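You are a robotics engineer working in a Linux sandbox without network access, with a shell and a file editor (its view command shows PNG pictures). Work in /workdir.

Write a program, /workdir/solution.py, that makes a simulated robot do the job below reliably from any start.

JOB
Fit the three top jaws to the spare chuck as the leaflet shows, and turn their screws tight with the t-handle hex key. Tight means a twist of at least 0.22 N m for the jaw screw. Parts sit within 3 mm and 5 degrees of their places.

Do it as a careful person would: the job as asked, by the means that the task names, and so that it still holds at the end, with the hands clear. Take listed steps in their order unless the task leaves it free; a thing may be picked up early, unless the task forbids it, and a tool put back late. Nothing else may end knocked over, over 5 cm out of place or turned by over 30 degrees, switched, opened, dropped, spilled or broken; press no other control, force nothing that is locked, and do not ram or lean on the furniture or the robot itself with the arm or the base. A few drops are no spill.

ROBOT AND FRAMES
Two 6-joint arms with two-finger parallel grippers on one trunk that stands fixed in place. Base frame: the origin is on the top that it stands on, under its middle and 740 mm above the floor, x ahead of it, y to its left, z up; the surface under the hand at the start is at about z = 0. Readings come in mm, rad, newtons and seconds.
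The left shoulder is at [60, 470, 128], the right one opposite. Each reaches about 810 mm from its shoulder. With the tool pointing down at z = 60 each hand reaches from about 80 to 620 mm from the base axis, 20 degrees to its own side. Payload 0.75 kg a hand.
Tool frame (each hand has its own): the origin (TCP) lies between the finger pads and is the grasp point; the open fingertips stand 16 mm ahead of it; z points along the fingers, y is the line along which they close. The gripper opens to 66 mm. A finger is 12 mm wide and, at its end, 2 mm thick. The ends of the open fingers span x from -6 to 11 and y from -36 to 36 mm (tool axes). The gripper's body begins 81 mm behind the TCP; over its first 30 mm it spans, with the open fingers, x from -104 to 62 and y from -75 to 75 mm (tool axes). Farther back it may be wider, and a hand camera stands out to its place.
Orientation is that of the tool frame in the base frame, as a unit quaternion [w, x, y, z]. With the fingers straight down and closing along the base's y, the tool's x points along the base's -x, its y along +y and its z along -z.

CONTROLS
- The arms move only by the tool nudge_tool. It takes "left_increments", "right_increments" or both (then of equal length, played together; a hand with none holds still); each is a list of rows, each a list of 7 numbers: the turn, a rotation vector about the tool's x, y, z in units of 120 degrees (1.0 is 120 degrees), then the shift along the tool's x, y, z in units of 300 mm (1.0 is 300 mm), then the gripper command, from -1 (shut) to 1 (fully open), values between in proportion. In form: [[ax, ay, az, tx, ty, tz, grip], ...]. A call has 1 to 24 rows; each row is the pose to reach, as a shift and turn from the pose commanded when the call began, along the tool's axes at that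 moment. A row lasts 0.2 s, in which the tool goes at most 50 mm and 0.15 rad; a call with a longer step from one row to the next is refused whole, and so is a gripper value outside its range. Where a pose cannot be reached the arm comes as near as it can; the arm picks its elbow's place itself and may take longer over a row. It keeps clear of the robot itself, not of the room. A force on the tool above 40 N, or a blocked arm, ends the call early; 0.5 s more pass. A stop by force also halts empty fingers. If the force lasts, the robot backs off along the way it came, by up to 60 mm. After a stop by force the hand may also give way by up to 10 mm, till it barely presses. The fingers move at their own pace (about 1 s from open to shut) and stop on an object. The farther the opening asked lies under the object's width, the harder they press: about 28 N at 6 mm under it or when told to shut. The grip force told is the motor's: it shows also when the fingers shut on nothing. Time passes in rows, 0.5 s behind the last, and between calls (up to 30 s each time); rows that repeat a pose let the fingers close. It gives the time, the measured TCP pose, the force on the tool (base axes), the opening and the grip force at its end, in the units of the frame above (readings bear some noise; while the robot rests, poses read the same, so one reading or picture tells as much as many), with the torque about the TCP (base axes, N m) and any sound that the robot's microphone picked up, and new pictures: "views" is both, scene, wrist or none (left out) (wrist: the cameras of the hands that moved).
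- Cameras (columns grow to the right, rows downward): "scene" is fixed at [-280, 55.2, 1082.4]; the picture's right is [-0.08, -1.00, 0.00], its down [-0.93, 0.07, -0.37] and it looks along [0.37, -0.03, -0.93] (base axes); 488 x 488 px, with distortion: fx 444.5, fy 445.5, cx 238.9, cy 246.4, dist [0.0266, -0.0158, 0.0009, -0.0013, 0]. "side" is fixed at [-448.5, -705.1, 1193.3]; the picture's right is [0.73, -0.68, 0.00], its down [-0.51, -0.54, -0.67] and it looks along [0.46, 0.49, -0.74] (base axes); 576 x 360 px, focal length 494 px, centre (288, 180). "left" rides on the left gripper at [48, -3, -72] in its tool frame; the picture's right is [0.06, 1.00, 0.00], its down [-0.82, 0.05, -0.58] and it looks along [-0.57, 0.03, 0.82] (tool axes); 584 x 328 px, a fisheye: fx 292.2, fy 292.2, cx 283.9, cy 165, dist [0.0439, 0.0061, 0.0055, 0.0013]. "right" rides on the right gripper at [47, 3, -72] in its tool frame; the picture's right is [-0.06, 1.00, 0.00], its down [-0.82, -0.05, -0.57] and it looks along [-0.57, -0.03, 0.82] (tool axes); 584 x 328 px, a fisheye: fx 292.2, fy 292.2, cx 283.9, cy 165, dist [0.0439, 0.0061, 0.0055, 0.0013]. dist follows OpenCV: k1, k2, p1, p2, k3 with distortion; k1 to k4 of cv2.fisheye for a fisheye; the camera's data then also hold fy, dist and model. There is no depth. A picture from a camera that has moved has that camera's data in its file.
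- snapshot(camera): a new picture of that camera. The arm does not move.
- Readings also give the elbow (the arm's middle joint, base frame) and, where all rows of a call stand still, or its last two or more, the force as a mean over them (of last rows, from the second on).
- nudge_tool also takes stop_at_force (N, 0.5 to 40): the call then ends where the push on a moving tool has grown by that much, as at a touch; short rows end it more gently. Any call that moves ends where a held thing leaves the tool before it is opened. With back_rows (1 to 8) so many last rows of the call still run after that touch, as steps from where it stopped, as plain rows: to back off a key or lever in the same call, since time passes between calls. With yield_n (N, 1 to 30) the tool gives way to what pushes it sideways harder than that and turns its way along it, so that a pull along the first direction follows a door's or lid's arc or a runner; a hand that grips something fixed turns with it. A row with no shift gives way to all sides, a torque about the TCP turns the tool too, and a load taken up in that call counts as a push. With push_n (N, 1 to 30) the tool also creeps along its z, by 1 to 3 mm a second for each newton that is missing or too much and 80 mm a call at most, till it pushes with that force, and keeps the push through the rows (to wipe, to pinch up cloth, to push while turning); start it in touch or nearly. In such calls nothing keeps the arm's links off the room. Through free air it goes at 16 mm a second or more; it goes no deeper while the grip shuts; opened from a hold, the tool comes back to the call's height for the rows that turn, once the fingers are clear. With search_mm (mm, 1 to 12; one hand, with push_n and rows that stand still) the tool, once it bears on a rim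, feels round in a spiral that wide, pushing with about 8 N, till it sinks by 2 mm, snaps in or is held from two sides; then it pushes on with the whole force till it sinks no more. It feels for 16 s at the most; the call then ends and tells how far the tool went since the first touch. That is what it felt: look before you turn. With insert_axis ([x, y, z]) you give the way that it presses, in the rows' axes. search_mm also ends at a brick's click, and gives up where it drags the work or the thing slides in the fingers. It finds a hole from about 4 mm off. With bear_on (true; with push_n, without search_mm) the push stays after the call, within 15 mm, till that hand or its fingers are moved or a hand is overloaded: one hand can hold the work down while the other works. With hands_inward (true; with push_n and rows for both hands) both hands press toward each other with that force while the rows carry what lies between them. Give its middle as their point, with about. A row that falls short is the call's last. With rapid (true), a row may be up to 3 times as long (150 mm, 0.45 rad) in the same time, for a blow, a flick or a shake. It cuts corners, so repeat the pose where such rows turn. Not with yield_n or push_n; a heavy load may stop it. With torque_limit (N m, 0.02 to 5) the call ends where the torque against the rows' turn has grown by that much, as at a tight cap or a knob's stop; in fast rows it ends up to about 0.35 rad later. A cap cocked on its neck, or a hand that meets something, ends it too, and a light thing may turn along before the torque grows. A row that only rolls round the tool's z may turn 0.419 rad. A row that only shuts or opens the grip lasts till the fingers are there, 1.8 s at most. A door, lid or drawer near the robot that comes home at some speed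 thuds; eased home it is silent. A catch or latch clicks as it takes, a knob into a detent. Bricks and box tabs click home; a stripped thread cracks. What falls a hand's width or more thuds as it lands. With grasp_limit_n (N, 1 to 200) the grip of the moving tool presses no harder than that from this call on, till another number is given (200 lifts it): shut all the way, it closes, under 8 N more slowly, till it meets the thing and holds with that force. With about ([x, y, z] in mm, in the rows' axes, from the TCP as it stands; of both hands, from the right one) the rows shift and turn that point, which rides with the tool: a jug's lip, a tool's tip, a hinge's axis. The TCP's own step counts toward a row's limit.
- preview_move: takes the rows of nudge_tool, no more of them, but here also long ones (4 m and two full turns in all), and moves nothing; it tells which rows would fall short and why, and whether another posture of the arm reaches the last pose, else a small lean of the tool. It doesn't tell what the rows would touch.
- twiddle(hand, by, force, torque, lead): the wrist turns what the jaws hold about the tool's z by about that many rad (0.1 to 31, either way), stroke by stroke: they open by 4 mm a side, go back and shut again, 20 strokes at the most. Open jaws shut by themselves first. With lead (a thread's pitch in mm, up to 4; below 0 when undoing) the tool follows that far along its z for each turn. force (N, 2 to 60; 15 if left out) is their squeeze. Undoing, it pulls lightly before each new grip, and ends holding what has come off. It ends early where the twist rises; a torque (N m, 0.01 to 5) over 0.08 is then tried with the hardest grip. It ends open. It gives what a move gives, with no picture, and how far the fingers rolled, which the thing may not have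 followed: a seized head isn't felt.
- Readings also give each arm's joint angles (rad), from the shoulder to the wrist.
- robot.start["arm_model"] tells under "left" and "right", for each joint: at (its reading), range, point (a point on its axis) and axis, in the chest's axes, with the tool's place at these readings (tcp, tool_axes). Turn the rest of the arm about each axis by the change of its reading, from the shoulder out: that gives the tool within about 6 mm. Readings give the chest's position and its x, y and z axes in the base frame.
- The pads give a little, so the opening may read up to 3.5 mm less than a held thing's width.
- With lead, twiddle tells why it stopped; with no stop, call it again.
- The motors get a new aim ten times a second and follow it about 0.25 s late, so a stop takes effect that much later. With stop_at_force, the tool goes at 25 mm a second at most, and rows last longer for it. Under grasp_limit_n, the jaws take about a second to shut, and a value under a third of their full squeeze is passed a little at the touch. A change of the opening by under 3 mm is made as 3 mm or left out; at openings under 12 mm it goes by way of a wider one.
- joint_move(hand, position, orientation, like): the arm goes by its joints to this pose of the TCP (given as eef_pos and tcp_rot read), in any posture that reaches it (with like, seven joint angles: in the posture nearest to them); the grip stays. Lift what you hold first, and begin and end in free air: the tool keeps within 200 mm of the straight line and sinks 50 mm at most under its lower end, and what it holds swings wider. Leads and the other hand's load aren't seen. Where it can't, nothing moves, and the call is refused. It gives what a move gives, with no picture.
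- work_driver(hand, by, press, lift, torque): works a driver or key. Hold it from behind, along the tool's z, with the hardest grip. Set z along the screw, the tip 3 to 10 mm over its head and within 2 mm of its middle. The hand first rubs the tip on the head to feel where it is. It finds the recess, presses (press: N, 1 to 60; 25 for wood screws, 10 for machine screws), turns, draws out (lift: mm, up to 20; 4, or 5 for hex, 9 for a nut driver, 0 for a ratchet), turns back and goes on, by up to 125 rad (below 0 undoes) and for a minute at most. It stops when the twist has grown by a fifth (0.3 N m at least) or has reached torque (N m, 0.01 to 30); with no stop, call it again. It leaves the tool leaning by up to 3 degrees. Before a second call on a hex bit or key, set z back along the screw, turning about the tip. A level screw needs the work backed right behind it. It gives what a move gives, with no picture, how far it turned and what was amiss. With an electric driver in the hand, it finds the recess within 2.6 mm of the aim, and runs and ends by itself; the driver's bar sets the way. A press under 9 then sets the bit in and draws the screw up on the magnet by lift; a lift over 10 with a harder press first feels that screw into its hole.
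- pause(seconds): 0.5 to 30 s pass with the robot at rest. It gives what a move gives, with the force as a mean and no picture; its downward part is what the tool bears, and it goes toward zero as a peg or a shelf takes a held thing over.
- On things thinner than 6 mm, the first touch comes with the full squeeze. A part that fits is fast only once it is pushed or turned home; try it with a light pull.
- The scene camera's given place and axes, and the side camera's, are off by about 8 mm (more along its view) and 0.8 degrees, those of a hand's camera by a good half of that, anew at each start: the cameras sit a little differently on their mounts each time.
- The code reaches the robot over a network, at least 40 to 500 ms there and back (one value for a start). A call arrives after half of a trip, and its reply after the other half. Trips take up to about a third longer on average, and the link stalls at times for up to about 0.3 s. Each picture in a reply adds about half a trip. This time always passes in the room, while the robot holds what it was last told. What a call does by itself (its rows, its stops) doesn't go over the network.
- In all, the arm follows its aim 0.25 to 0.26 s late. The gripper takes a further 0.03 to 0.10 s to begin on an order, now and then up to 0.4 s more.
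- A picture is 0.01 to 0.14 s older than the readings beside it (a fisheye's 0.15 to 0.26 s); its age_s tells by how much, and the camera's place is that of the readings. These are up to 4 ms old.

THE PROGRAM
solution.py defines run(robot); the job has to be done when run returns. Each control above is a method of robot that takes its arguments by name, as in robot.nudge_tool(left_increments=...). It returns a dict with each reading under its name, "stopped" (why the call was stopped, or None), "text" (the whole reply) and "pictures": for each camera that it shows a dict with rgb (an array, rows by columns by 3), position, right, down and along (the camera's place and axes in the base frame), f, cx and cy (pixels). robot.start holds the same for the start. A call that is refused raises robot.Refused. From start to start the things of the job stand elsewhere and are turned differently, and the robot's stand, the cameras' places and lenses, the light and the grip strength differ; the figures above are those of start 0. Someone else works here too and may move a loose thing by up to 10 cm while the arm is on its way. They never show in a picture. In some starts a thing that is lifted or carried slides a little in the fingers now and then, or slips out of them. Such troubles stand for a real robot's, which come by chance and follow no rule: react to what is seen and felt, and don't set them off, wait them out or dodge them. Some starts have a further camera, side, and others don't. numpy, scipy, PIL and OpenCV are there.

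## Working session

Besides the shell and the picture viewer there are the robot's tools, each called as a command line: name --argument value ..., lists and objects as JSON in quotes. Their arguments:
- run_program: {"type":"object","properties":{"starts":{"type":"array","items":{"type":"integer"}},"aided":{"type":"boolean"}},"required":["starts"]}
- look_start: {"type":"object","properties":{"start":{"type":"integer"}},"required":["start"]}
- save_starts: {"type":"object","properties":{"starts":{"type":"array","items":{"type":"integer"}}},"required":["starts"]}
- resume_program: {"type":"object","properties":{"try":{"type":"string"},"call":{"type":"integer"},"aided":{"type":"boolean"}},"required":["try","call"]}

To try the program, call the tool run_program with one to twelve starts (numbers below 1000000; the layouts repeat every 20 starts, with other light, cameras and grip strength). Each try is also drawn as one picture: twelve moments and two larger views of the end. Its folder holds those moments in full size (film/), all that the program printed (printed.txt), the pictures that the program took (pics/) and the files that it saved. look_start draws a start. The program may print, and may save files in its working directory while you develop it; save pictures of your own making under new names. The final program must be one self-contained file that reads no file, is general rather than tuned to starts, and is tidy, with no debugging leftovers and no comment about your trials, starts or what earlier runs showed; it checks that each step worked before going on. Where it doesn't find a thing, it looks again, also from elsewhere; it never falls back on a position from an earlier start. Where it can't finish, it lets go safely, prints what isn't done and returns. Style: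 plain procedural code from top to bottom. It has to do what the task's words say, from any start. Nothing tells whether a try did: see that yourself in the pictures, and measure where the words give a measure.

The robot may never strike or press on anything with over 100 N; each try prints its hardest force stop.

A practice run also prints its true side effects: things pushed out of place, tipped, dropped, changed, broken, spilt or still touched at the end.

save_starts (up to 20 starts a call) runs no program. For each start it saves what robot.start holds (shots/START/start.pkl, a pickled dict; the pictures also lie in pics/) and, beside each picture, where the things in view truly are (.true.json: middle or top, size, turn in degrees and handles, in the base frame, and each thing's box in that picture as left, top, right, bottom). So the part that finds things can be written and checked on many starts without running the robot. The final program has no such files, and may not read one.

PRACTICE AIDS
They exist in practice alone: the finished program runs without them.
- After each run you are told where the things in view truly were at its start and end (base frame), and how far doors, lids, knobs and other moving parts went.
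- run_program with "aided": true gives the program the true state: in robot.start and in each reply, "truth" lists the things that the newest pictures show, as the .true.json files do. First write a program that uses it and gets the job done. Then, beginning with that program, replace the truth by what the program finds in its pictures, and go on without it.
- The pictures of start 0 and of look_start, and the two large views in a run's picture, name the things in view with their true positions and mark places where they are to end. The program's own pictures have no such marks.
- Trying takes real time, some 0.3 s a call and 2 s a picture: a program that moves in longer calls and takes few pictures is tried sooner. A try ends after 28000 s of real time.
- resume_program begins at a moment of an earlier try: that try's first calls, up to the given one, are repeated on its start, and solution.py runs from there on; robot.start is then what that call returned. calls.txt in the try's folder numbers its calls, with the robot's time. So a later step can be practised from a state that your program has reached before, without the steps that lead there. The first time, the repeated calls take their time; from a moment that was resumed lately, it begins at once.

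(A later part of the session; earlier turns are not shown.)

```bash
cd /workdir; ls; ls src dev runs; wc -l src/*.py; cat src/1_geometry.py src/2_models.py
```

```text
dev
pics
runs
shots
solution.py
src
start0
v
dev:
L0.py
e1.py
e2.py
e3.py
e4.py
e5.py
e6.py
f1.py
f2.py
f3.py
f4.py
f5.py
joint.py
kin.py
lib0.py
models0.py
models1.py
mont.py
t.py
tri.py
vis.py
zoom.py

runs:
002_start16
003_start0
004_start8
005_start8
006_start8
007_start0
007_start14
007_start2
007_start5
008_start11
008_start14
008_start2
008_start4
008_start6

src:
1_geometry.py
2_models.py
3_vision.py
4_arms.py
5_survey.py
  143 src/1_geometry.py
   72 src/2_models.py
  171 src/3_vision.py
  145 src/4_arms.py
  110 src/5_survey.py
  641 total
"""Fits the three top jaws to the chuck: T-nuts, jaws, screws, then the hex key.

Lengths are in mm and poses are 4 x 4 matrices. Things are found by laying edge models over the
pictures of the hand cameras.
"""
import cv2
import numpy as np
from scipy.optimize import least_squares
from scipy.spatial import ConvexHull
from scipy.spatial.transform import Rotation


class Failed(Exception):
    """A step that could not be done."""


# ------------------------------------------------------------------ poses

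def frame(R=np.eye(3), p=(0, 0, 0)):
    T = np.eye(4)
    T[:3, :3], T[:3, 3] = R, p
    return T


def shift(x=0, y=0, z=0):
    return frame(p=(x, y, z))


def turn(axis, degrees):
    c, s = np.cos(np.radians(degrees)), np.sin(np.radians(degrees))
    i, j = {"x": (1, 2), "y": (2, 0), "z": (0, 1)}[axis]
    T = np.eye(4)
    T[i, i], T[i, j], T[j, i], T[j, j] = c, -s, s, c
    return T


def inv(T):
    return frame(T[:3, :3].T, -T[:3, :3].T @ T[:3, 3])


def apply(T, points):
    return np.asarray(points, float) @ T[:3, :3].T + T[:3, 3]


def exp(v):
    """The pose of a rotation vector (rad) and a shift."""
    return frame(Rotation.from_rotvec(v[:3]).as_matrix(), v[3:])


def log(T):
    return np.r_[Rotation.from_matrix(T[:3, :3]).as_rotvec(), T[:3, 3]]


def unit(v):
    return v / (np.linalg.norm(v, axis=-1, keepdims=True) + 1e-12)


def yaw_of(T):
    return np.degrees(np.arctan2(T[1, 0], T[0, 0]))


def lean_of(T):
    return np.degrees(np.arccos(np.clip(T[2, 2], -1, 1)))


def level(T):
    """The same place and heading, standing upright."""
    return shift(*T[:3, 3]) @ turn("z", yaw_of(T))


def apart(A, B):
    return np.linalg.norm(A[:2, 3] - B[:2, 3])


def down(tilt=0):
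    """A tool that points down, with its camera toward +x and its body leaning that way by tilt degrees."""
    return turn("y", tilt) @ turn("x", 180)


# ------------------------------------------------------------------ shapes
# A shape is a list of convex solids (rows of bounding planes) and of edge samples (point, direction).

def hull(points):
    return np.unique(np.round(ConvexHull(np.array(points, float)).equations, 6), axis=0)


def prism(outline, z0, z1):
    return hull([(x, y, z) for x, y in outline for z in (z0, z1)])


def box(x0, x1, y0, y1, z0, z1):
    return prism([(x0, y0), (x1, y0), (x1, y1), (x0, y1)], z0, z1)


def drum(radius, z0, z1):
    return prism(ring(radius, 0, 20)[:, :2], z0, z1)


def line(a, b, count):
    a, b = np.array(a, float), np.array(b, float)
    s = (np.arange(count)[:, None] + 1) / (count + 1)
    return np.hstack([a + s * (b - a), np.tile(unit(b - a), (count, 1))])


def ring(radius, z, count, x=0, y=0, first=0, last=360):
    a = np.radians(first + (np.arange(count) + 0.5) * (last - first) / count)
    c, s, o = np.cos(a), np.sin(a), np.zeros(count)
    return np.column_stack([x + radius * c, y + radius * s, o + z, -s, c, o])


def both_sides(edges):
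    return edges + [e * [1, -1, 1, 1, -1, 1] for e in edges]


def shape(solids, edges):
    return {"solids": list(solids), "edges": np.vstack(edges)}


def placed(model, T):
    e = model["edges"]
    return shape([s @ inv(T) for s in model["solids"]], [np.hstack([apply(T, e[:, :3]), e[:, 3:] @ T[:3, :3].T])])


def joined(*models):
    return shape([s for m in models for s in m["solids"]], [m["edges"] for m in models])


def hidden(points, eye, solids, grow=-0.05):
    """Which points have one of the solids between them and the eye."""
    out = np.zeros(len(points), bool)
    for planes in solids:
        start = points @ planes[:, :3].T + planes[:, 3] - grow
        rate = (eye - points) @ planes[:, :3].T
        t = -start / np.where(np.abs(rate) < 1e-9, 1e-9, rate)
        out |= np.where(rate < 0, t, 0).max(1).clip(0) < np.where(rate > -1e-9, t, 1).min(1).clip(None, 1)
    return out


def gap(points, solids):
    """About the least distance between the points and the solids."""
    return min([(points @ s[:, :3].T + s[:, 3]).max(1).min() for s in solids], default=np.inf)


def finger_shape(width):
    """The two fingers in the tool's frame."""
    h = width / 2
    tip = [(8.3, h - 0.1, 13.8), (-1.5, h - 0.1, 13.7), (8.3, h + 2, 13.8), (-1.5, h + 2, 13.7)]
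    blade = tip + [(x, h + y, -40) for x in (19, -21.3) for y in (4, 25.2)]
    root = [(x, h + y, z) for x, z in ((20, -30), (29, -41), (29, -66), (-27, -66), (-21, -33)) for y in (3, 27)]
    edges = [line(tip[0], tip[1], 6), line(tip[2], (18.95, h + 25.24, -40), 40)[:30],
             line(tip[1], (-21.27, h + 5.37, -40), 40)[:36]]
    return shape([hull(np.array(p) * [1, side, 1]) for p in (blade, root) for side in (1, -1)], both_sides(edges))


def chuck_shape():
    """Origin: on the axis, level with the tops of the master jaws. One of them lies along +x."""
    w, neck, foot, inner, end, mouth = 15, 6.5, 9.2, 24.1, 53.8, 82.9
    face, lip, floor, bottom = -7.8, -7.3, -15.4, -21.8
    sector = [(20, 15.2), *ring(80.5, 0, 14, first=7.3, last=112.7)[:, :2], (3.2, 24.9)]
    solids = [box(inner, end, -w, w, bottom, 0), box(end, mouth, -w, w, bottom, floor),
              box(36.3, 43.8, -w, w, -1, 2.7), prism(sector, -60, face)]
    for side in (1, -1):
        solids += [box(end, mouth, side * neck, side * w, lip, 0), box(end, mouth, side * foot, side * w, floor, -7)]
    edges = both_sides([
        line((inner, w, 0), (36.3, w, 0), 4), line((43.8, w, 0), (mouth, w, 0), 18),
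        line((36.3, w, 2.7), (43.8, w, 2.7), 3), line((inner, w + 0.1, face), (77, w + 0.1, face), 22),
        line((end, neck, 0), (mouth, neck, 0), 14), line((mouth, neck, 0), (mouth, w, 0), 4),
        line((mouth, w, bottom), (mouth, w, 0), 9), line((mouth, neck, lip), (mouth, neck, 0), 3),
        line((mouth, foot, lip), (mouth, foot, floor), 3)])
    for x, y, z, count in ((inner, w, 0, 10), (end, neck, 0, 6), (mouth, w, bottom, 12), (mouth, foot, floor, 8),
                           (36.3, w, 2.7, 8), (43.8, w, 2.7, 8)):
        edges.append(line((x, -y, z), (x, y, z), count))
    edges += [ring(8.6, face, 24, 30, 51.96), ring(80.55, face, 40, first=13, last=107),
              ring(82.25, face - 2.3, 40, first=13, last=107), ring(23, face, 6, first=43, last=77)]
    chuck = joined(*[placed(shape(solids, edges), turn("z", a)) for a in (0, 120, 240)])
    return shape(chuck["solids"] + [drum(82, -80, -22)], [chuck["edges"]])


def nut_shape():
    """Origin: the middle of the underside."""
    half, foot, neck, shoulder, top = 15, 8.3, 5.75, 7, 18.3
    edges = [line((-half, y, z), (half, y, z), 14)
             for y, z in ((neck, top), (neck, shoulder), (foot, shoulder), (foot, 0))]
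    for x in (-half, half):
        edges += [line((x, neck, shoulder), (x, neck, top), 5), line((x, foot, 0), (x, foot, shoulder), 3),
                  line((x, neck, shoulder), (x, foot, shoulder), 1), line((x, 0, top), (x, neck, top), 4),
                  line((x, 0, 0), (x, foot, 0), 5)]
    solids = [box(-half, half, -foot, foot, 0, shoulder), box(-half, half, -neck, neck, 0, top)]
    return shape(solids, both_sides(edges) + [ring(4.72, top, 20)])


def jaw_shape():
    """Origin: the middle of the underside. The nose points to -x."""
    nose, corner, step, back, w, tip, low, high = -31.5, -21.6, -5.85, 31.5, 14.9, 4.9, 27.8, 39.8
    outline = [(nose, -tip), (corner, -w), (step, -w), (step, w), (corner, w), (nose, tip)]
    edges = [line(*e) for e in (
        ((nose, tip, high), (corner, w, high), 7), ((corner, w, high), (step, w, high), 8),
        ((step, 0, high), (step, w, high), 6), ((nose, 0, high), (nose, tip, high), 3),
        ((step, w, low), (back, w, low), 16), ((back, 0, low), (back, w, low), 7),
        ((step, 0, low), (step, w, low), 5), ((step, w, low), (step, w, high), 4),
        ((back, w, 0), (back, w, low), 8), ((corner, w, 0), (corner, w, high), 8),
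        ((nose, tip, 0), (nose, tip, high), 8), ((-9, w, 0), (back, w, 0), 8),
        ((nose, tip, 0), (corner, w, 0), 4), ((nose, 0, 0), (nose, tip, 0), 2), ((back, 6.5, 0), (back, w, 0), 3),
        ((-17.9, w, 3.3), (-9, w, 3.3), 4), ((back, 0, 3.3), (back, 6.5, 3.3), 3))]
    solids = [prism(outline, 0, high), box(step - 1, back, -w, w, 0, low)]
    return shape(solids, both_sides(edges) + [ring(9.2, low, 24, 15.1)])


CHUCK, NUT, JAW = chuck_shape(), nut_shape(), jaw_shape()
CHUCK_HEIGHT = 79.0
MOUTH = 82.9
NUT_SEAT = shift(68.8, 0, -15.4) @ turn("z", 180)
JAW_SEAT = shift(53.6, 0, 0)
```

```bash
cd /workdir; cat src/3_vision.py src/4_arms.py
```

```text
# ------------------------------------------------------------------ pictures
# A view is a hand camera's picture together with the arm's state when it was taken.

def project(view, P):
    """Pixels of points that are given in the fisheye camera's frame."""
    k = view["dist"]
    r = np.hypot(P[..., 0], P[..., 1]) + 1e-9
    a = np.arctan2(r, P[..., 2])
    b = a * a
    s = a * (1 + b * (k[0] + b * (k[1] + b * (k[2] + b * k[3])))) / r
    return np.stack([view["f"] * P[..., 0] * s + view["cx"], view["fy"] * P[..., 1] * s + view["cy"]], -1)


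def rays(view, pixels):
    """Unit rays through the pixels, in the camera's frame."""
    K = np.array([[view["f"], 0, view["cx"]], [0, view["fy"], view["cy"]], [0, 0, 1.0]])
    xy = cv2.fisheye.undistortPoints(np.asarray(pixels, float).reshape(-1, 1, 2), K, np.asarray(view["dist"], float))
    return unit(np.column_stack([xy.reshape(-1, 2), np.ones(len(xy))]))


def sample(image, pixels):
    xy = np.asarray(pixels, np.float32)
    out = cv2.remap(image, xy.reshape(len(xy), -1, 2), None, cv2.INTER_LINEAR, borderMode=cv2.BORDER_REPLICATE)
    return out.reshape(xy.shape[:-1] + image.shape[2:])


def in_sight(view, P):
    """Which points of the camera's frame show in the picture, clear of the fingers and what they hold."""
    rows, columns = view["rgb"].shape[:2]
    uv = project(view, P)
    ok = (P[:, 2] > 5) & (uv > 3).all(1) & (uv < [columns - 4, rows - 4]).all(1)
    ok[ok] = ~hidden(P[ok], np.zeros(3), view["blocked"], 0.6)
    return ok


def visible_edges(view, model, T):
    """Index, pixel and normal of the edge samples that show. T: the model in the camera's frame."""
    e = model["edges"]
    P = apply(T, e[:, :3])
    uv = project(view, P)
    along = project(view, P + 0.2 * e[:, 3:] @ T[:3, :3].T) - uv
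    i = np.flatnonzero(in_sight(view, P) & (np.linalg.norm(along, axis=1) * P[:, 2] > 0.05 * view["f"]))
    i = i[~hidden(e[i, :3], inv(T)[:3, 3], model["solids"])]
    return i, uv[i], unit(along[i]) @ [[0, 1], [-1, 0]]


def find_steps(view, uv, normal, reach):
    """The offset along each normal to the likeliest step in colour, and how clear that step is."""
    s = np.arange(-np.ceil(reach) - 1, np.ceil(reach) + 1.1, 0.5)
    tangent = normal @ [[0, 1], [-1, 0]]
    grid = (uv[:, None, None] + s[None, :, None, None] * normal[:, None, None]
            + np.arange(-2, 3)[None, None, :, None] * tangent[:, None, None])
    profile = sample(view["smooth"], grid).mean(2)
    slope = np.linalg.norm(profile[:, 2:] - profile[:, :-2], axis=2)
    left, mid, right = slope[:, :-2], slope[:, 1:-1], slope[:, 2:]
    clear = np.clip(mid / (7 + 0.07 * np.linalg.norm(profile[:, 2:-2], axis=2)), 0, 4)
    score = np.where((mid >= left) & (mid > right), np.sqrt(clear), 0) * np.exp(-(s[2:-2] / reach) ** 2)
    r, k = np.arange(len(uv)), score.argmax(1)
    bend = np.minimum(left[r, k] - 2 * mid[r, k] + right[r, k], -1e-6)
    offset = s[2:-2][k] + 0.25 * np.clip((left[r, k] - right[r, k]) / bend, -1, 1)
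    return offset, np.where(score[r, k] > 0, np.clip(clear[r, k] - 0.25, 0, 1), 0)


def crowded(uv, normal):
    """Which samples have another edge running close beside them."""
    d = uv[None] - uv[:, None]
    across = np.abs((d * normal[:, None]).sum(2))
    near = ((d * d).sum(2) < 36) & (across > 0.7) & (across < 3)
    return (near & (np.abs(normal @ normal.T) > 0.9)).any(1)


def fit(view, model, T, prior, spread, reaches=(5, 4, 3, 2, 2)):
    """Draws the model's edges onto the picture's. Poses are in the camera's frame.

    spread: how far the model may lie from the prior, in degrees and mm of its own axes.
    Gives the pose, the share of the visible edges that were found, and the pose's information matrix.
    """
    pull = np.diag(1 / np.r_[np.radians(spread[:3]), spread[3:]] ** 2)
    nudges = [exp(d) for d in np.eye(6) * 1e-4]
    for reach in reaches:
        i, uv, normal = visible_edges(view, model, T)
        if len(i) < 12:
            return T, 0.0, pull
        offset, clear = find_steps(view, uv, normal, reach)
        weight = clear * np.where(crowded(uv, normal), 0.2, 1)
        target, P = uv + offset[:, None] * normal, model["edges"][i, :3]
        for _ in range(3):
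            now = project(view, apply(T, P))
            error = ((target - now) * normal).sum(1)
            J = np.column_stack([((project(view, apply(T @ d, P)) - now) * normal).sum(1) / 1e-4 for d in nudges])
            w = weight / (1 + (error / (0.3 * reach)) ** 2) ** 2
            H = J.T @ (w[:, None] * J) + pull
            T = T @ exp(np.linalg.solve(H, J.T @ (w * error) + pull @ log(inv(T) @ prior)))
    return T, float(np.sum(np.minimum(2 * clear, 1) * (np.abs(error) < 1.0)) / (len(i) + 5)), H


def edge_maps(image, border):
    """How clear an edge is at each pixel, for eight directions of its normal."""
    image = cv2.GaussianBlur(image, (0, 0), 0.8)
    gx, gy = cv2.Sobel(image, -1, 1, 0, scale=0.125), cv2.Sobel(image, -1, 0, 1, scale=0.125)
    floor = 4 + 0.03 * np.linalg.norm(image, axis=2)
    xx, xy, yy = (gx * gx).sum(2), (gx * gy).sum(2), (gy * gy).sum(2)
    total = xx + yy + 1e-6
    maps = []
    for a in np.arange(8) * np.pi / 8:
        c, s = np.cos(a), np.sin(a)
        part = ((xx * c * c + 2 * xy * c * s + yy * s * s) / total) ** 3
        maps.append(cv2.GaussianBlur((part * total / (total + floor ** 2)).astype(np.float32), (0, 0), 1.0))
    return np.pad(maps, ((0, 0), (border, border), (border, border)))


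def direction_index(normal):
    return np.round(np.arctan2(normal[:, 1], normal[:, 0]) * 8 / np.pi).astype(int) % 8


def slide(view, model, poses, pixels):
    """Of the poses, each slid over the picture by up to so many pixels, the ones that lie best on edges."""
    if "maps" not in view:
        view["maps"] = edge_maps(view["smooth"], 64)
    found = []
    for T in poses:
        i, uv, normal = visible_edges(view, model, T)
        if len(i) < 12:
            continue
        total = sum(view["maps"][d, v - pixels:v + pixels + 1, u - pixels:u + pixels + 1]
                    for d, (u, v) in zip(direction_index(normal), np.round(uv).astype(int) + 64)) / (len(i) + 10)
        v, u = np.unravel_index(total.argmax(), total.shape)
        a, b = rays(view, [uv.mean(0), uv.mean(0) + [u - pixels, v - pixels]])
        distance = np.linalg.norm(apply(T, model["edges"][i, :3]).mean(0))
        found.append((total[v, u], frame(p=(b - a) * distance) @ T))
    return [T for _, T in sorted(found, key=lambda item: -item[0])[:2]]


def locate(view, model, guess, spread, pixels=0, variants=(np.eye(4),)):
    """Finds a model near a guess of its pose in the base frame. Gives what fit gives, in the base frame."""
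    prior = inv(view["camera"]) @ guess
    starts = [prior @ V for V in variants]
    if pixels:
        starts = slide(view, model, starts, pixels)
    fits = [fit(view, model, T, prior, spread) for T in starts or [prior]]
    T, share, H = max(fits, key=lambda item: item[1])
    return view["camera"] @ T, share, H


def find_rings(view, z, radius, count, cell=1.0):
    """The places on the level z that look most like a circle of this radius."""
    eye = view["camera"][:3, 3]
    reach = 1.5 * (eye[2] - z)
    cell = max(cell, reach / 300)
    x, y = np.meshgrid(np.arange(-reach, reach, cell) + eye[0], np.arange(-reach, reach, cell) + eye[1])
    P = apply(inv(view["camera"]), np.stack([x, y, np.full_like(x, z)], -1))
    coarse = P[::3, ::3]
    seen = in_sight(view, coarse.reshape(-1, 3)).reshape(coarse.shape[:2]).astype(np.uint8)
    seen = cv2.resize(cv2.erode(seen, np.ones((3, 3))), x.shape[::-1], interpolation=cv2.INTER_NEAREST)
    border = int(radius / cell) + 2
    maps = edge_maps(sample(view["smooth"], project(view, P)), border) * np.pad(seen, border)
    points = ring(radius / cell, 0, 32)[:, :2]
    total = sum(maps[d, v:v + len(x), u:u + len(x)]
                for d, (u, v) in zip(direction_index(points), np.round(points).astype(int) + border)) / 32
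    total = total.astype(np.float32)
    peaks = np.argwhere((total == cv2.dilate(total, np.ones((2 * border + 1,) * 2))) & (total > 0.1))
    return [np.array([x[v, u], y[v, u], z]) for v, u in sorted(peaks, key=lambda p: -total[p[0], p[1]])[:count]]


def colour_at(view, T, points):
    """The median colour at points of a thing whose pose is T, or None if they are hidden."""
    P = apply(inv(view["camera"]) @ T, points)
    P = P[in_sight(view, P)]
    return np.median(sample(view["smooth"], project(view, P)), axis=0) if len(P) else None


# ------------------------------------------------------------------ arms
# The joints sag and stick, so each is commanded beyond its goal by a lead. Their readings are off by
# constant offsets, which are found from pictures of the chuck.

SHOULDER = {"left": np.array([60.0, 470, 128]), "right": np.array([60.0, -470, 128])}
UPPER_ARM, FOREARM, HAND = np.hypot(300, 59.55), 300.0, 199.8
CRANK = np.degrees(np.arctan2(59.55, 300))
JOINT_LOW = np.array([-170, -100, CRANK + 12, -170, 15, -170])
JOINT_HIGH = np.array([170, 67, 172, 170, 122, 170])
ARMS = {}


def forward(hand, q):
    """The tool's pose at these joint angles (degrees)."""
    return (shift(*SHOULDER[hand]) @ turn("z", q[0]) @ turn("y", q[1]) @ shift(59.55, 0, 300) @ turn("y", q[2])
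            @ shift(z=FOREARM) @ turn("z", q[3]) @ turn("y", q[4]) @ turn("z", q[5]) @ shift(z=HAND))


def joints(hand, T):
    w = T[:3, 3] - T[:3, 2] * HAND - SHOULDER[hand]
    bend = np.arccos(np.clip((w @ w - UPPER_ARM ** 2 - FOREARM ** 2) / (2 * UPPER_ARM * FOREARM), -1, 1))
    pitch = (np.arctan2(np.hypot(w[0], w[1]), w[2])
             - np.arctan2(FOREARM * np.sin(bend), UPPER_ARM + FOREARM * np.cos(bend)))
    q = np.degrees([np.arctan2(w[1], w[0]), pitch, bend]) + [0, -CRANK, CRANK]
    M = (turn("z", q[0]) @ turn("y", q[1] + q[2])).T @ T
    wrist = [np.arctan2(M[1, 2], M[0, 2]), np.arccos(np.clip(M[2, 2], -1, 1)), np.arctan2(M[2, 1], -M[2, 0])]
    return np.r_[q, np.degrees(wrist)]


def reachable(hand, T):
    q = joints(hand, T) - ARMS[hand]["offset"]
    return bool((q > JOINT_LOW).all() and (q < JOINT_HIGH).all())


def pose(hand):
    """Where the tool truly is."""
    return forward(hand, ARMS[hand]["q"] + ARMS[hand]["offset"])


def note(reply):
    for hand, arm in ARMS.items():
        w, *xyz = reply[hand + "_tcp_rot"]
        arm["q"] = joints(hand, frame(Rotation.from_quat([*xyz, w]).as_matrix(), reply[hand + "_eef_pos"]))
        arm["width"] = reply[hand + "_width"]
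    return reply


def start_arms(robot):
    for hand in SHOULDER:
        ARMS[hand] = {"offset": np.zeros(6), "bias": np.zeros(6), "side": np.zeros(6), "opening": 66.0,
                      "mount": None, "load": None}
    note(robot.start)
    for hand, arm in ARMS.items():
        arm["aim"] = forward(hand, arm["q"])


def lead(q, side):
    """How far a command has to lie from the joints' angles to move each to the given side (-1 to 1)."""
    out = UPPER_ARM * np.sin(np.radians(q[1] + CRANK)) + FOREARM * np.sin(np.radians(q[1] + q[2]))
    sag = np.array([0, 0.0034 * (75 - out), -0.37, 0, 0, 0])
    return sag + side * np.array([0.13, 0.2 + 0.002 * out, 0.42, 0.14, 0.18, 0.16])


def row(hand, T):
    v = log(inv(ARMS[hand]["aim"]) @ T)
    return [float(x) for x in (*v[:3] / np.radians(120), *v[3:] / 300, ARMS[hand]["opening"] / 33 - 1)]


def send(robot, hand, aims, **options):
    """Plays commanded poses, with rows put in between where a step is long."""
    arm, steps = ARMS[hand], [ARMS[hand]["aim"]]
    for T in aims:
        last = steps[-1]
        v = log(inv(last) @ T)
        count = int(max(np.linalg.norm(v[:3]) / 0.14, np.linalg.norm(v[3:]) / 45)) + 1
        steps += [last @ exp(v * (k + 1) / count) for k in range(count)]
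    for k in range(1, len(steps), 24):
        part = steps[k:k + 24]
        reply = note(robot.nudge_tool(**{hand + "_increments": [row(hand, T) for T in part]}, **options))
        arm["aim"] = part[-1]
        if reply["stopped"]:
            arm["aim"] = forward(hand, arm["q"])
            break
    return reply


def follow(robot, hand, path, free=True, **options):
    """Leads the arm through true joint angles. In free air it learns from how far it ends off."""
    arm, aims = ARMS[hand], []
    last = arm["q"]
    for q in np.array(path) - arm["offset"]:
        arm["side"] = np.clip(arm["side"] + np.clip((q - last) / 0.08, -2, 2), -1, 1)
        if not aims:
            aims.append(forward(hand, last + arm["bias"] + lead(last, arm["side"])))
        aims.append(forward(hand, q + arm["bias"] + lead(q, arm["side"])))
        last = q
    reply = send(robot, hand, aims, **options)
    if free and not reply["stopped"]:
        arm["bias"] += 0.6 * np.clip(last - arm["q"], -2, 2)
    return reply


def swing(robot, hand, T):
    """A long move through free air, straight in the joints."""
    a, b = joints(hand, pose(hand)), joints(hand, T)
    count = int(np.max(np.abs(b - a) / [4, 4, 4, 6, 6, 7])) + 2
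    return follow(robot, hand, [a + (b - a) * s for s in np.r_[np.arange(1, count) / (count - 0.5), 1]])


def glide(robot, hand, T, step=8.0, **options):
    """A straight move of so many mm a row."""
    start = pose(hand)
    v = log(inv(start) @ T)
    count = int(max(np.linalg.norm(v[3:]), np.linalg.norm(v[:3]) * 200) / step) + 1
    return follow(robot, hand, [joints(hand, start @ exp(v * (k + 1) / count)) for k in range(count)], **options)


def settle(robot, hand, T, tolerance=1.0, point=(0, 0, 14), tries=6):
    """Glides again and again till a point of the tool is near enough to where the pose T puts it."""
    for _ in range(tries):
        miss = apply(pose(hand), point) - apply(T, point)
        if np.linalg.norm(miss) < tolerance and np.linalg.norm(log(inv(pose(hand)) @ T)[:3]) < 0.02:
            return True
        glide(robot, hand, T)
    return np.linalg.norm(apply(pose(hand), point) - apply(T, point)) < tolerance


def set_fingers(robot, hand, opening):
    ARMS[hand]["opening"] = float(opening)
    send(robot, hand, [ARMS[hand]["aim"]] * 2)
    return ARMS[hand]["width"]


def look(robot, hand):
    arm = ARMS[hand]
    note(robot.pause(seconds=0.5))
    view = dict(robot.snapshot(camera=hand)["pictures"][hand], hand=hand, q=arm["q"], width=arm["width"], blocked=[])
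    view["smooth"] = cv2.GaussianBlur(view["rgb"].astype(np.float32), (0, 0), 0.6)
    if arm["mount"] is not None:
        view["tool"] = pose(hand)
        view["camera"] = view["tool"] @ arm["mount"]
        view["blocked"] = placed(finger_shape(arm["width"]), inv(arm["mount"]))["solids"]
    return view
```

```bash
cd /workdir; cat src/5_survey.py; cat solution.py | tail -80
```

```text
# ------------------------------------------------------------------ finding things

REST = {"left": shift(200, 300, 230) @ turn("z", 120) @ down(), "right": shift(200, -330, 230) @ turn("z", -120) @ down()}
ON_TABLE = (0.6, 0.6, 180, 40, 40, 3)


def hover(x, y, z, heading, tilt=0):
    return shift(x, y, z) @ turn("z", heading) @ down(tilt)


def clear_leaflet(robot):
    """Takes both hands up and back from where they start, then to their own sides."""
    for hand, side in (("right", -1), ("left", 1)):
        T = pose(hand)
        glide(robot, hand, shift(-20, 30 * side, max(0, 290 - T[2, 3])) @ T, step=20)
        glide(robot, hand, shift(min(0, 220 - pose(hand)[0, 3]), 40 * side, 0) @ pose(hand), step=30)
        swing(robot, hand, REST[hand])


def calibrate_mount(robot, hand):
    """Finds how the camera sits on the hand from the outline of the fingers."""
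    for attempt in range(4):
        views = []
        for opening in (26, 66):
            set_fingers(robot, hand, opening)
            views.append(look(robot, hand))
        view = views[-1]
        axes = Rotation.from_matrix(np.column_stack([view["right"], view["down"], view["along"]])).as_matrix()
        told = inv(frame(axes, view["position"])) @ forward(hand, view["q"])
        outlines = [shape([], [finger_shape(v["width"])["edges"]]) for v in views]
        T = slide(view, outlines[-1], [told @ shift(z=z) for z in range(-12, 13, 3)], 32)[0]
        shares = []
        for k in (1, 0, 1, 0):
            T, share, _ = fit(views[k], outlines[k], T, told, (0.3, 0.3, 0.3, 6, 6, 6))
            shares.append(share)
        if min(shares[2:]) > 0.8:
            ARMS[hand]["mount"] = inv(T)
            return
        swing(robot, hand, REST[hand] @ shift(-15 * attempt, 0, 20) @ turn("z", 25 * (attempt + 1)))
    raise Failed(f"the {hand} camera does not show its fingers")


def search_chuck(view):
    for centre in find_rings(view, CHUCK_HEIGHT - 8, 81, 3, cell=4):
        T, share, H = locate(view, CHUCK, shift(*centre[:2], CHUCK_HEIGHT), (5, 5, 180, 50, 50, 15), 20,
                             [turn("z", a) @ shift(z=z) for a in range(-60, 60, 5) for z in (-8, 8)])
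        T, share, H = locate(view, CHUCK, T, (5, 5, 10, 20, 20, 15))
        if share > 0.6:
            return T, H
    return None


def calibrate_arms(robot):
    """Looks at the chuck from several sides with each hand. Gives its pose and sets the joints' offsets."""
    sightings = []
    for hand, side in (("left", 1), ("right", -1)):
        for x, y in ((170, 40), (170, 140), (220, 40), (120, 100), (170, -20)):
            swing(robot, hand, hover(x, y * side, 225, 180 - 25 * side, -5))
            view = look(robot, hand)
            found = search_chuck(view)
            if found:
                break
        else:
            raise Failed("the chuck was not found")
        chuck = found[0]
        sightings.append((hand, view["q"], inv(view["tool"]) @ chuck, found[1]))
        for heading, tilt, back in ((90, 0, 0), (90, 30, -30), (10, 10, 0)):
            T = shift(*chuck[:2, 3], 175) @ turn("z", heading * side) @ shift(-back) @ down(tilt)
            while not reachable(hand, T):
                T = shift(y=10 * side) @ T
            swing(robot, hand, T)
            view = look(robot, hand)
            T, share, H = locate(view, CHUCK, chuck, (3, 3, 5, 20, 20, 15), 40,
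                                 [turn("z", a) @ shift(z=z) for a in (-3, 0, 3) for z in (-6, 0, 6)])
            if share > 0.6:
                sightings.append((hand, view["q"], inv(view["tool"]) @ T, H))
        swing(robot, hand, shift(z=50) @ pose(hand))
        swing(robot, hand, REST[hand])

    def unpack(x):
        return shift(x[0], x[1], CHUCK_HEIGHT) @ turn("z", x[2]), {"left": x[3:9], "right": x[9:]}

    def misfit(x):
        chuck, offsets = unpack(x)
        out = [x[3:] / np.tile([1.0, 0.7, 0.8, 2.0, 2.0, 1.5], 2)]
        for hand, q, seen, H in sightings:
            T = forward(hand, q + offsets[hand]) @ seen
            T = T @ turn("z", 120 * np.round((x[2] - yaw_of(T)) / 120))
            noise = np.linalg.inv(H) + np.diag([0.003] * 3 + [0.6] * 3) ** 2
            out.append(np.linalg.solve(np.linalg.cholesky(noise), log(inv(T) @ chuck)))
        return np.concatenate(out)

    chuck, offsets = unpack(least_squares(misfit, np.r_[chuck[:2, 3], yaw_of(chuck), np.zeros(12)], loss="soft_l1").x)
    for hand, offset in offsets.items():
        ARMS[hand]["offset"] = offset
    return chuck


def search_parts(view, kind):
    """The nuts or jaws that stand on the table in this view, found by their holes."""
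    model, hole, radius, turns = {"nut": (NUT, (0, 0, 18.3), 4.7, 180), "jaw": (JAW, (15.1, 0, 27.8), 9.2, 360)}[kind]
    parts = []
    for centre in find_rings(view, hole[2], radius, 10):
        T, share, _ = locate(view, model, shift(*centre[:2]), ON_TABLE, 3,
                             [turn("z", a) @ shift(-hole[0]) for a in range(0, turns, 10)])
        shown = in_sight(view, apply(inv(view["camera"]) @ T, model["edges"][:, :3])).mean()
        parts.append((T, share, shown))
    return parts


    r=jm(robot,h,p,R,**k)
    if r is not None:
        CMD[h]=(np.array(p,float),R); LAST['r']=r; r['cmd']=(h,)+CMD[h]
    return r
def go(robot,h,p,R=None,grip=None,step=30,astep=0.12,hold=0,quiet=False,**k):
    p=np.array(p,float)
    if grip is not None: GRIP[h]=grip
    if R is None: R=CMD[h][1]
    while True:
        p0,R0=CMD[h]
        t=R0.T@(p-p0); a=Rot.from_matrix(R0.T@R).as_rotvec()
        n=max(1,int(np.ceil(max(np.linalg.norm(t)/step,np.linalg.norm(a)/astep))))
        m=min(n,24-hold)
        rows=[[*(a*i/n/np.radians(120)),*(t*i/n/300),GRIP[h]] for i in range(1,m+1)]
        if m==n: rows+= [rows[-1]]*hold
        kk=dict(k)
        if m<n: kk.pop('views',None)
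        r=robot.nudge_tool(**{h+'_increments':[[float(x) for x in w] for w in rows]},**kk)
        CMD[h]=(p0+R0@t*m/n,R0@Rot.from_rotvec(a*m/n).as_matrix())
        if r['stopped'] and 'now the measured' in r['stopped']: CMD[h]=pose(r,h)
        r['cmd']=(h,)+CMD[h]; LAST['r']=r
        log('go',r)
        if not quiet: show(r,h)
        if m==n or r['stopped']: return r
def ori(yaw,tilt=0): return rz(yaw)@ry(-tilt)@DOWN
def look(robot,h):
    r=robot.pause(seconds=0.5); r['cmd']=(h,)+CMD[h]; log('pause',r)
    return snap(robot,h)

def pose(r,h): return np.array(r[h+'_eef_pos'],float),q2R(r[h+'_tcp_rot'])
SHOULDER={'left':np.array([60.,470,128]),'right':np.array([60.,-470,128])}
UPPER=np.hypot(300,59.55); UPPER_A=np.arctan2(59.55,300); FORE=300.; HAND=199.8
def Rz(a): c,s=np.cos(a),np.sin(a); return np.array([[c,-s,0],[s,c,0],[0,0,1.]])
def Ry(a): c,s=np.cos(a),np.sin(a); return np.array([[c,0,s],[0,1.,0],[-s,0,c]])
def fk(h,q):
    A=Rz(q[0])@Ry(q[1]); B=A@Ry(q[2]); R=B@Rz(q[3])@Ry(q[4])@Rz(q[5])
    return SHOULDER[h]+A@[59.55,0,300]+B@[0,0,FORE]+R@[0,0,HAND],R
def ik(h,p,R):
    w=np.asarray(p,float)-R[:,2]*HAND-SHOULDER[h]
    d=np.linalg.norm(w); c=(d*d-UPPER**2-FORE**2)/(2*UPPER*FORE)
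    if abs(c)>1: return None
    e=np.arccos(c)
    q0=np.arctan2(w[1],w[0]); q1=np.arctan2(np.hypot(w[0],w[1]),w[2])-np.arctan2(FORE*np.sin(e),UPPER+FORE*c)-UPPER_A
    q2=e+UPPER_A
    M=(Rz(q0)@Ry(q1+q2)).T@R
    return np.array([q0,q1,q2,np.arctan2(M[1,2],M[0,2]),np.arccos(M[2,2]),np.arctan2(M[2,1],-M[2,0])])
def prev(robot,h,poses):
    p0,R0=CMD[h]; rows=[]
    for p,R in poses:
        t=R0.T@(np.array(p,float)-p0); a=Rot.from_matrix(R0.T@R).as_rotvec()
        rows.append([float(x) for x in (*(a/np.radians(120)),*(t/300),-0.2)])
    try: t=robot.preview_move(**{h+'_increments':rows})['text']
    except robot.Refused as e: t='REF '+str(e)
    TXT.append(t)
    return '.' if 'every row is in reach' in t else 'X'
TXT=[]
def run(robot):
    setup(robot)
    th=robot.start['truth']; th=th['things'] if isinstance(th,dict) else th
    y0=[t for t in th if t['name']=='jaw screw']; y0=max(t['centre'][1] for t in y0)+195
    L='left'
    for h in ('left','right'):
        p,R=CMD[h]; go(robot,h,p+[0,0,max(0,300-p[2])],quiet=True)
    def J(h,p,R):
        robot.joint_move(hand=h,position=[float(x) for x in p],orientation=R2q(R)); CMD[h]=(np.array(p,float),R)
    J('right',[250,-350,240],ori(90)); out=[]
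    for base in (0,-180):
        J(L,[190,230,200],ori(base))
        for t in th:
            if t['name']=='t-nut':
                y=t['yaw']+base; c=np.array(t['centre'])+rz(y)@[10,0,13]
                if np.hypot(*c[:2])<200: out.append(f"{t['centre'][:2]}{base}:"+''.join(prev(robot,L,[(c+[0,0,150],ori(y,k)),(c,ori(y,k))]) for k in (0,10,20,30)))
    print('y0',y0,' '.join(out))
    J(L,[170,y0,200],ori(-180))
    print('A nut',' '.join(''.join(prev(robot,L,[([160-r,y0,150],ori(-180,k)),([160-r,y0,86],ori(-180,k))]) for k in (10,15,20,25,30)) for r in (110,120)),
          'A jaw',''.join(prev(robot,L,[([108,y0,z],ori(-180,k))]) for z in (110,160) for k in (0,10,20)),
          'A keyL',''.join(prev(robot,L,[([130,y0,215],ori(y)),([91,y0,215],ori(y))]) for y in range(-240,101,30)),end=' ')
    J(L,[190,230,200],ori(-90)); J('right',[170,-50,220],ori(90))
    print('A keyR',''.join(prev(robot,'right',[([130,min(y0,30),215],ori(y)),([91,y0,215],ori(y))]) for y in range(-90,241,30)))
    pickle.dump(TXT,open('txt.pkl','wb'))
```

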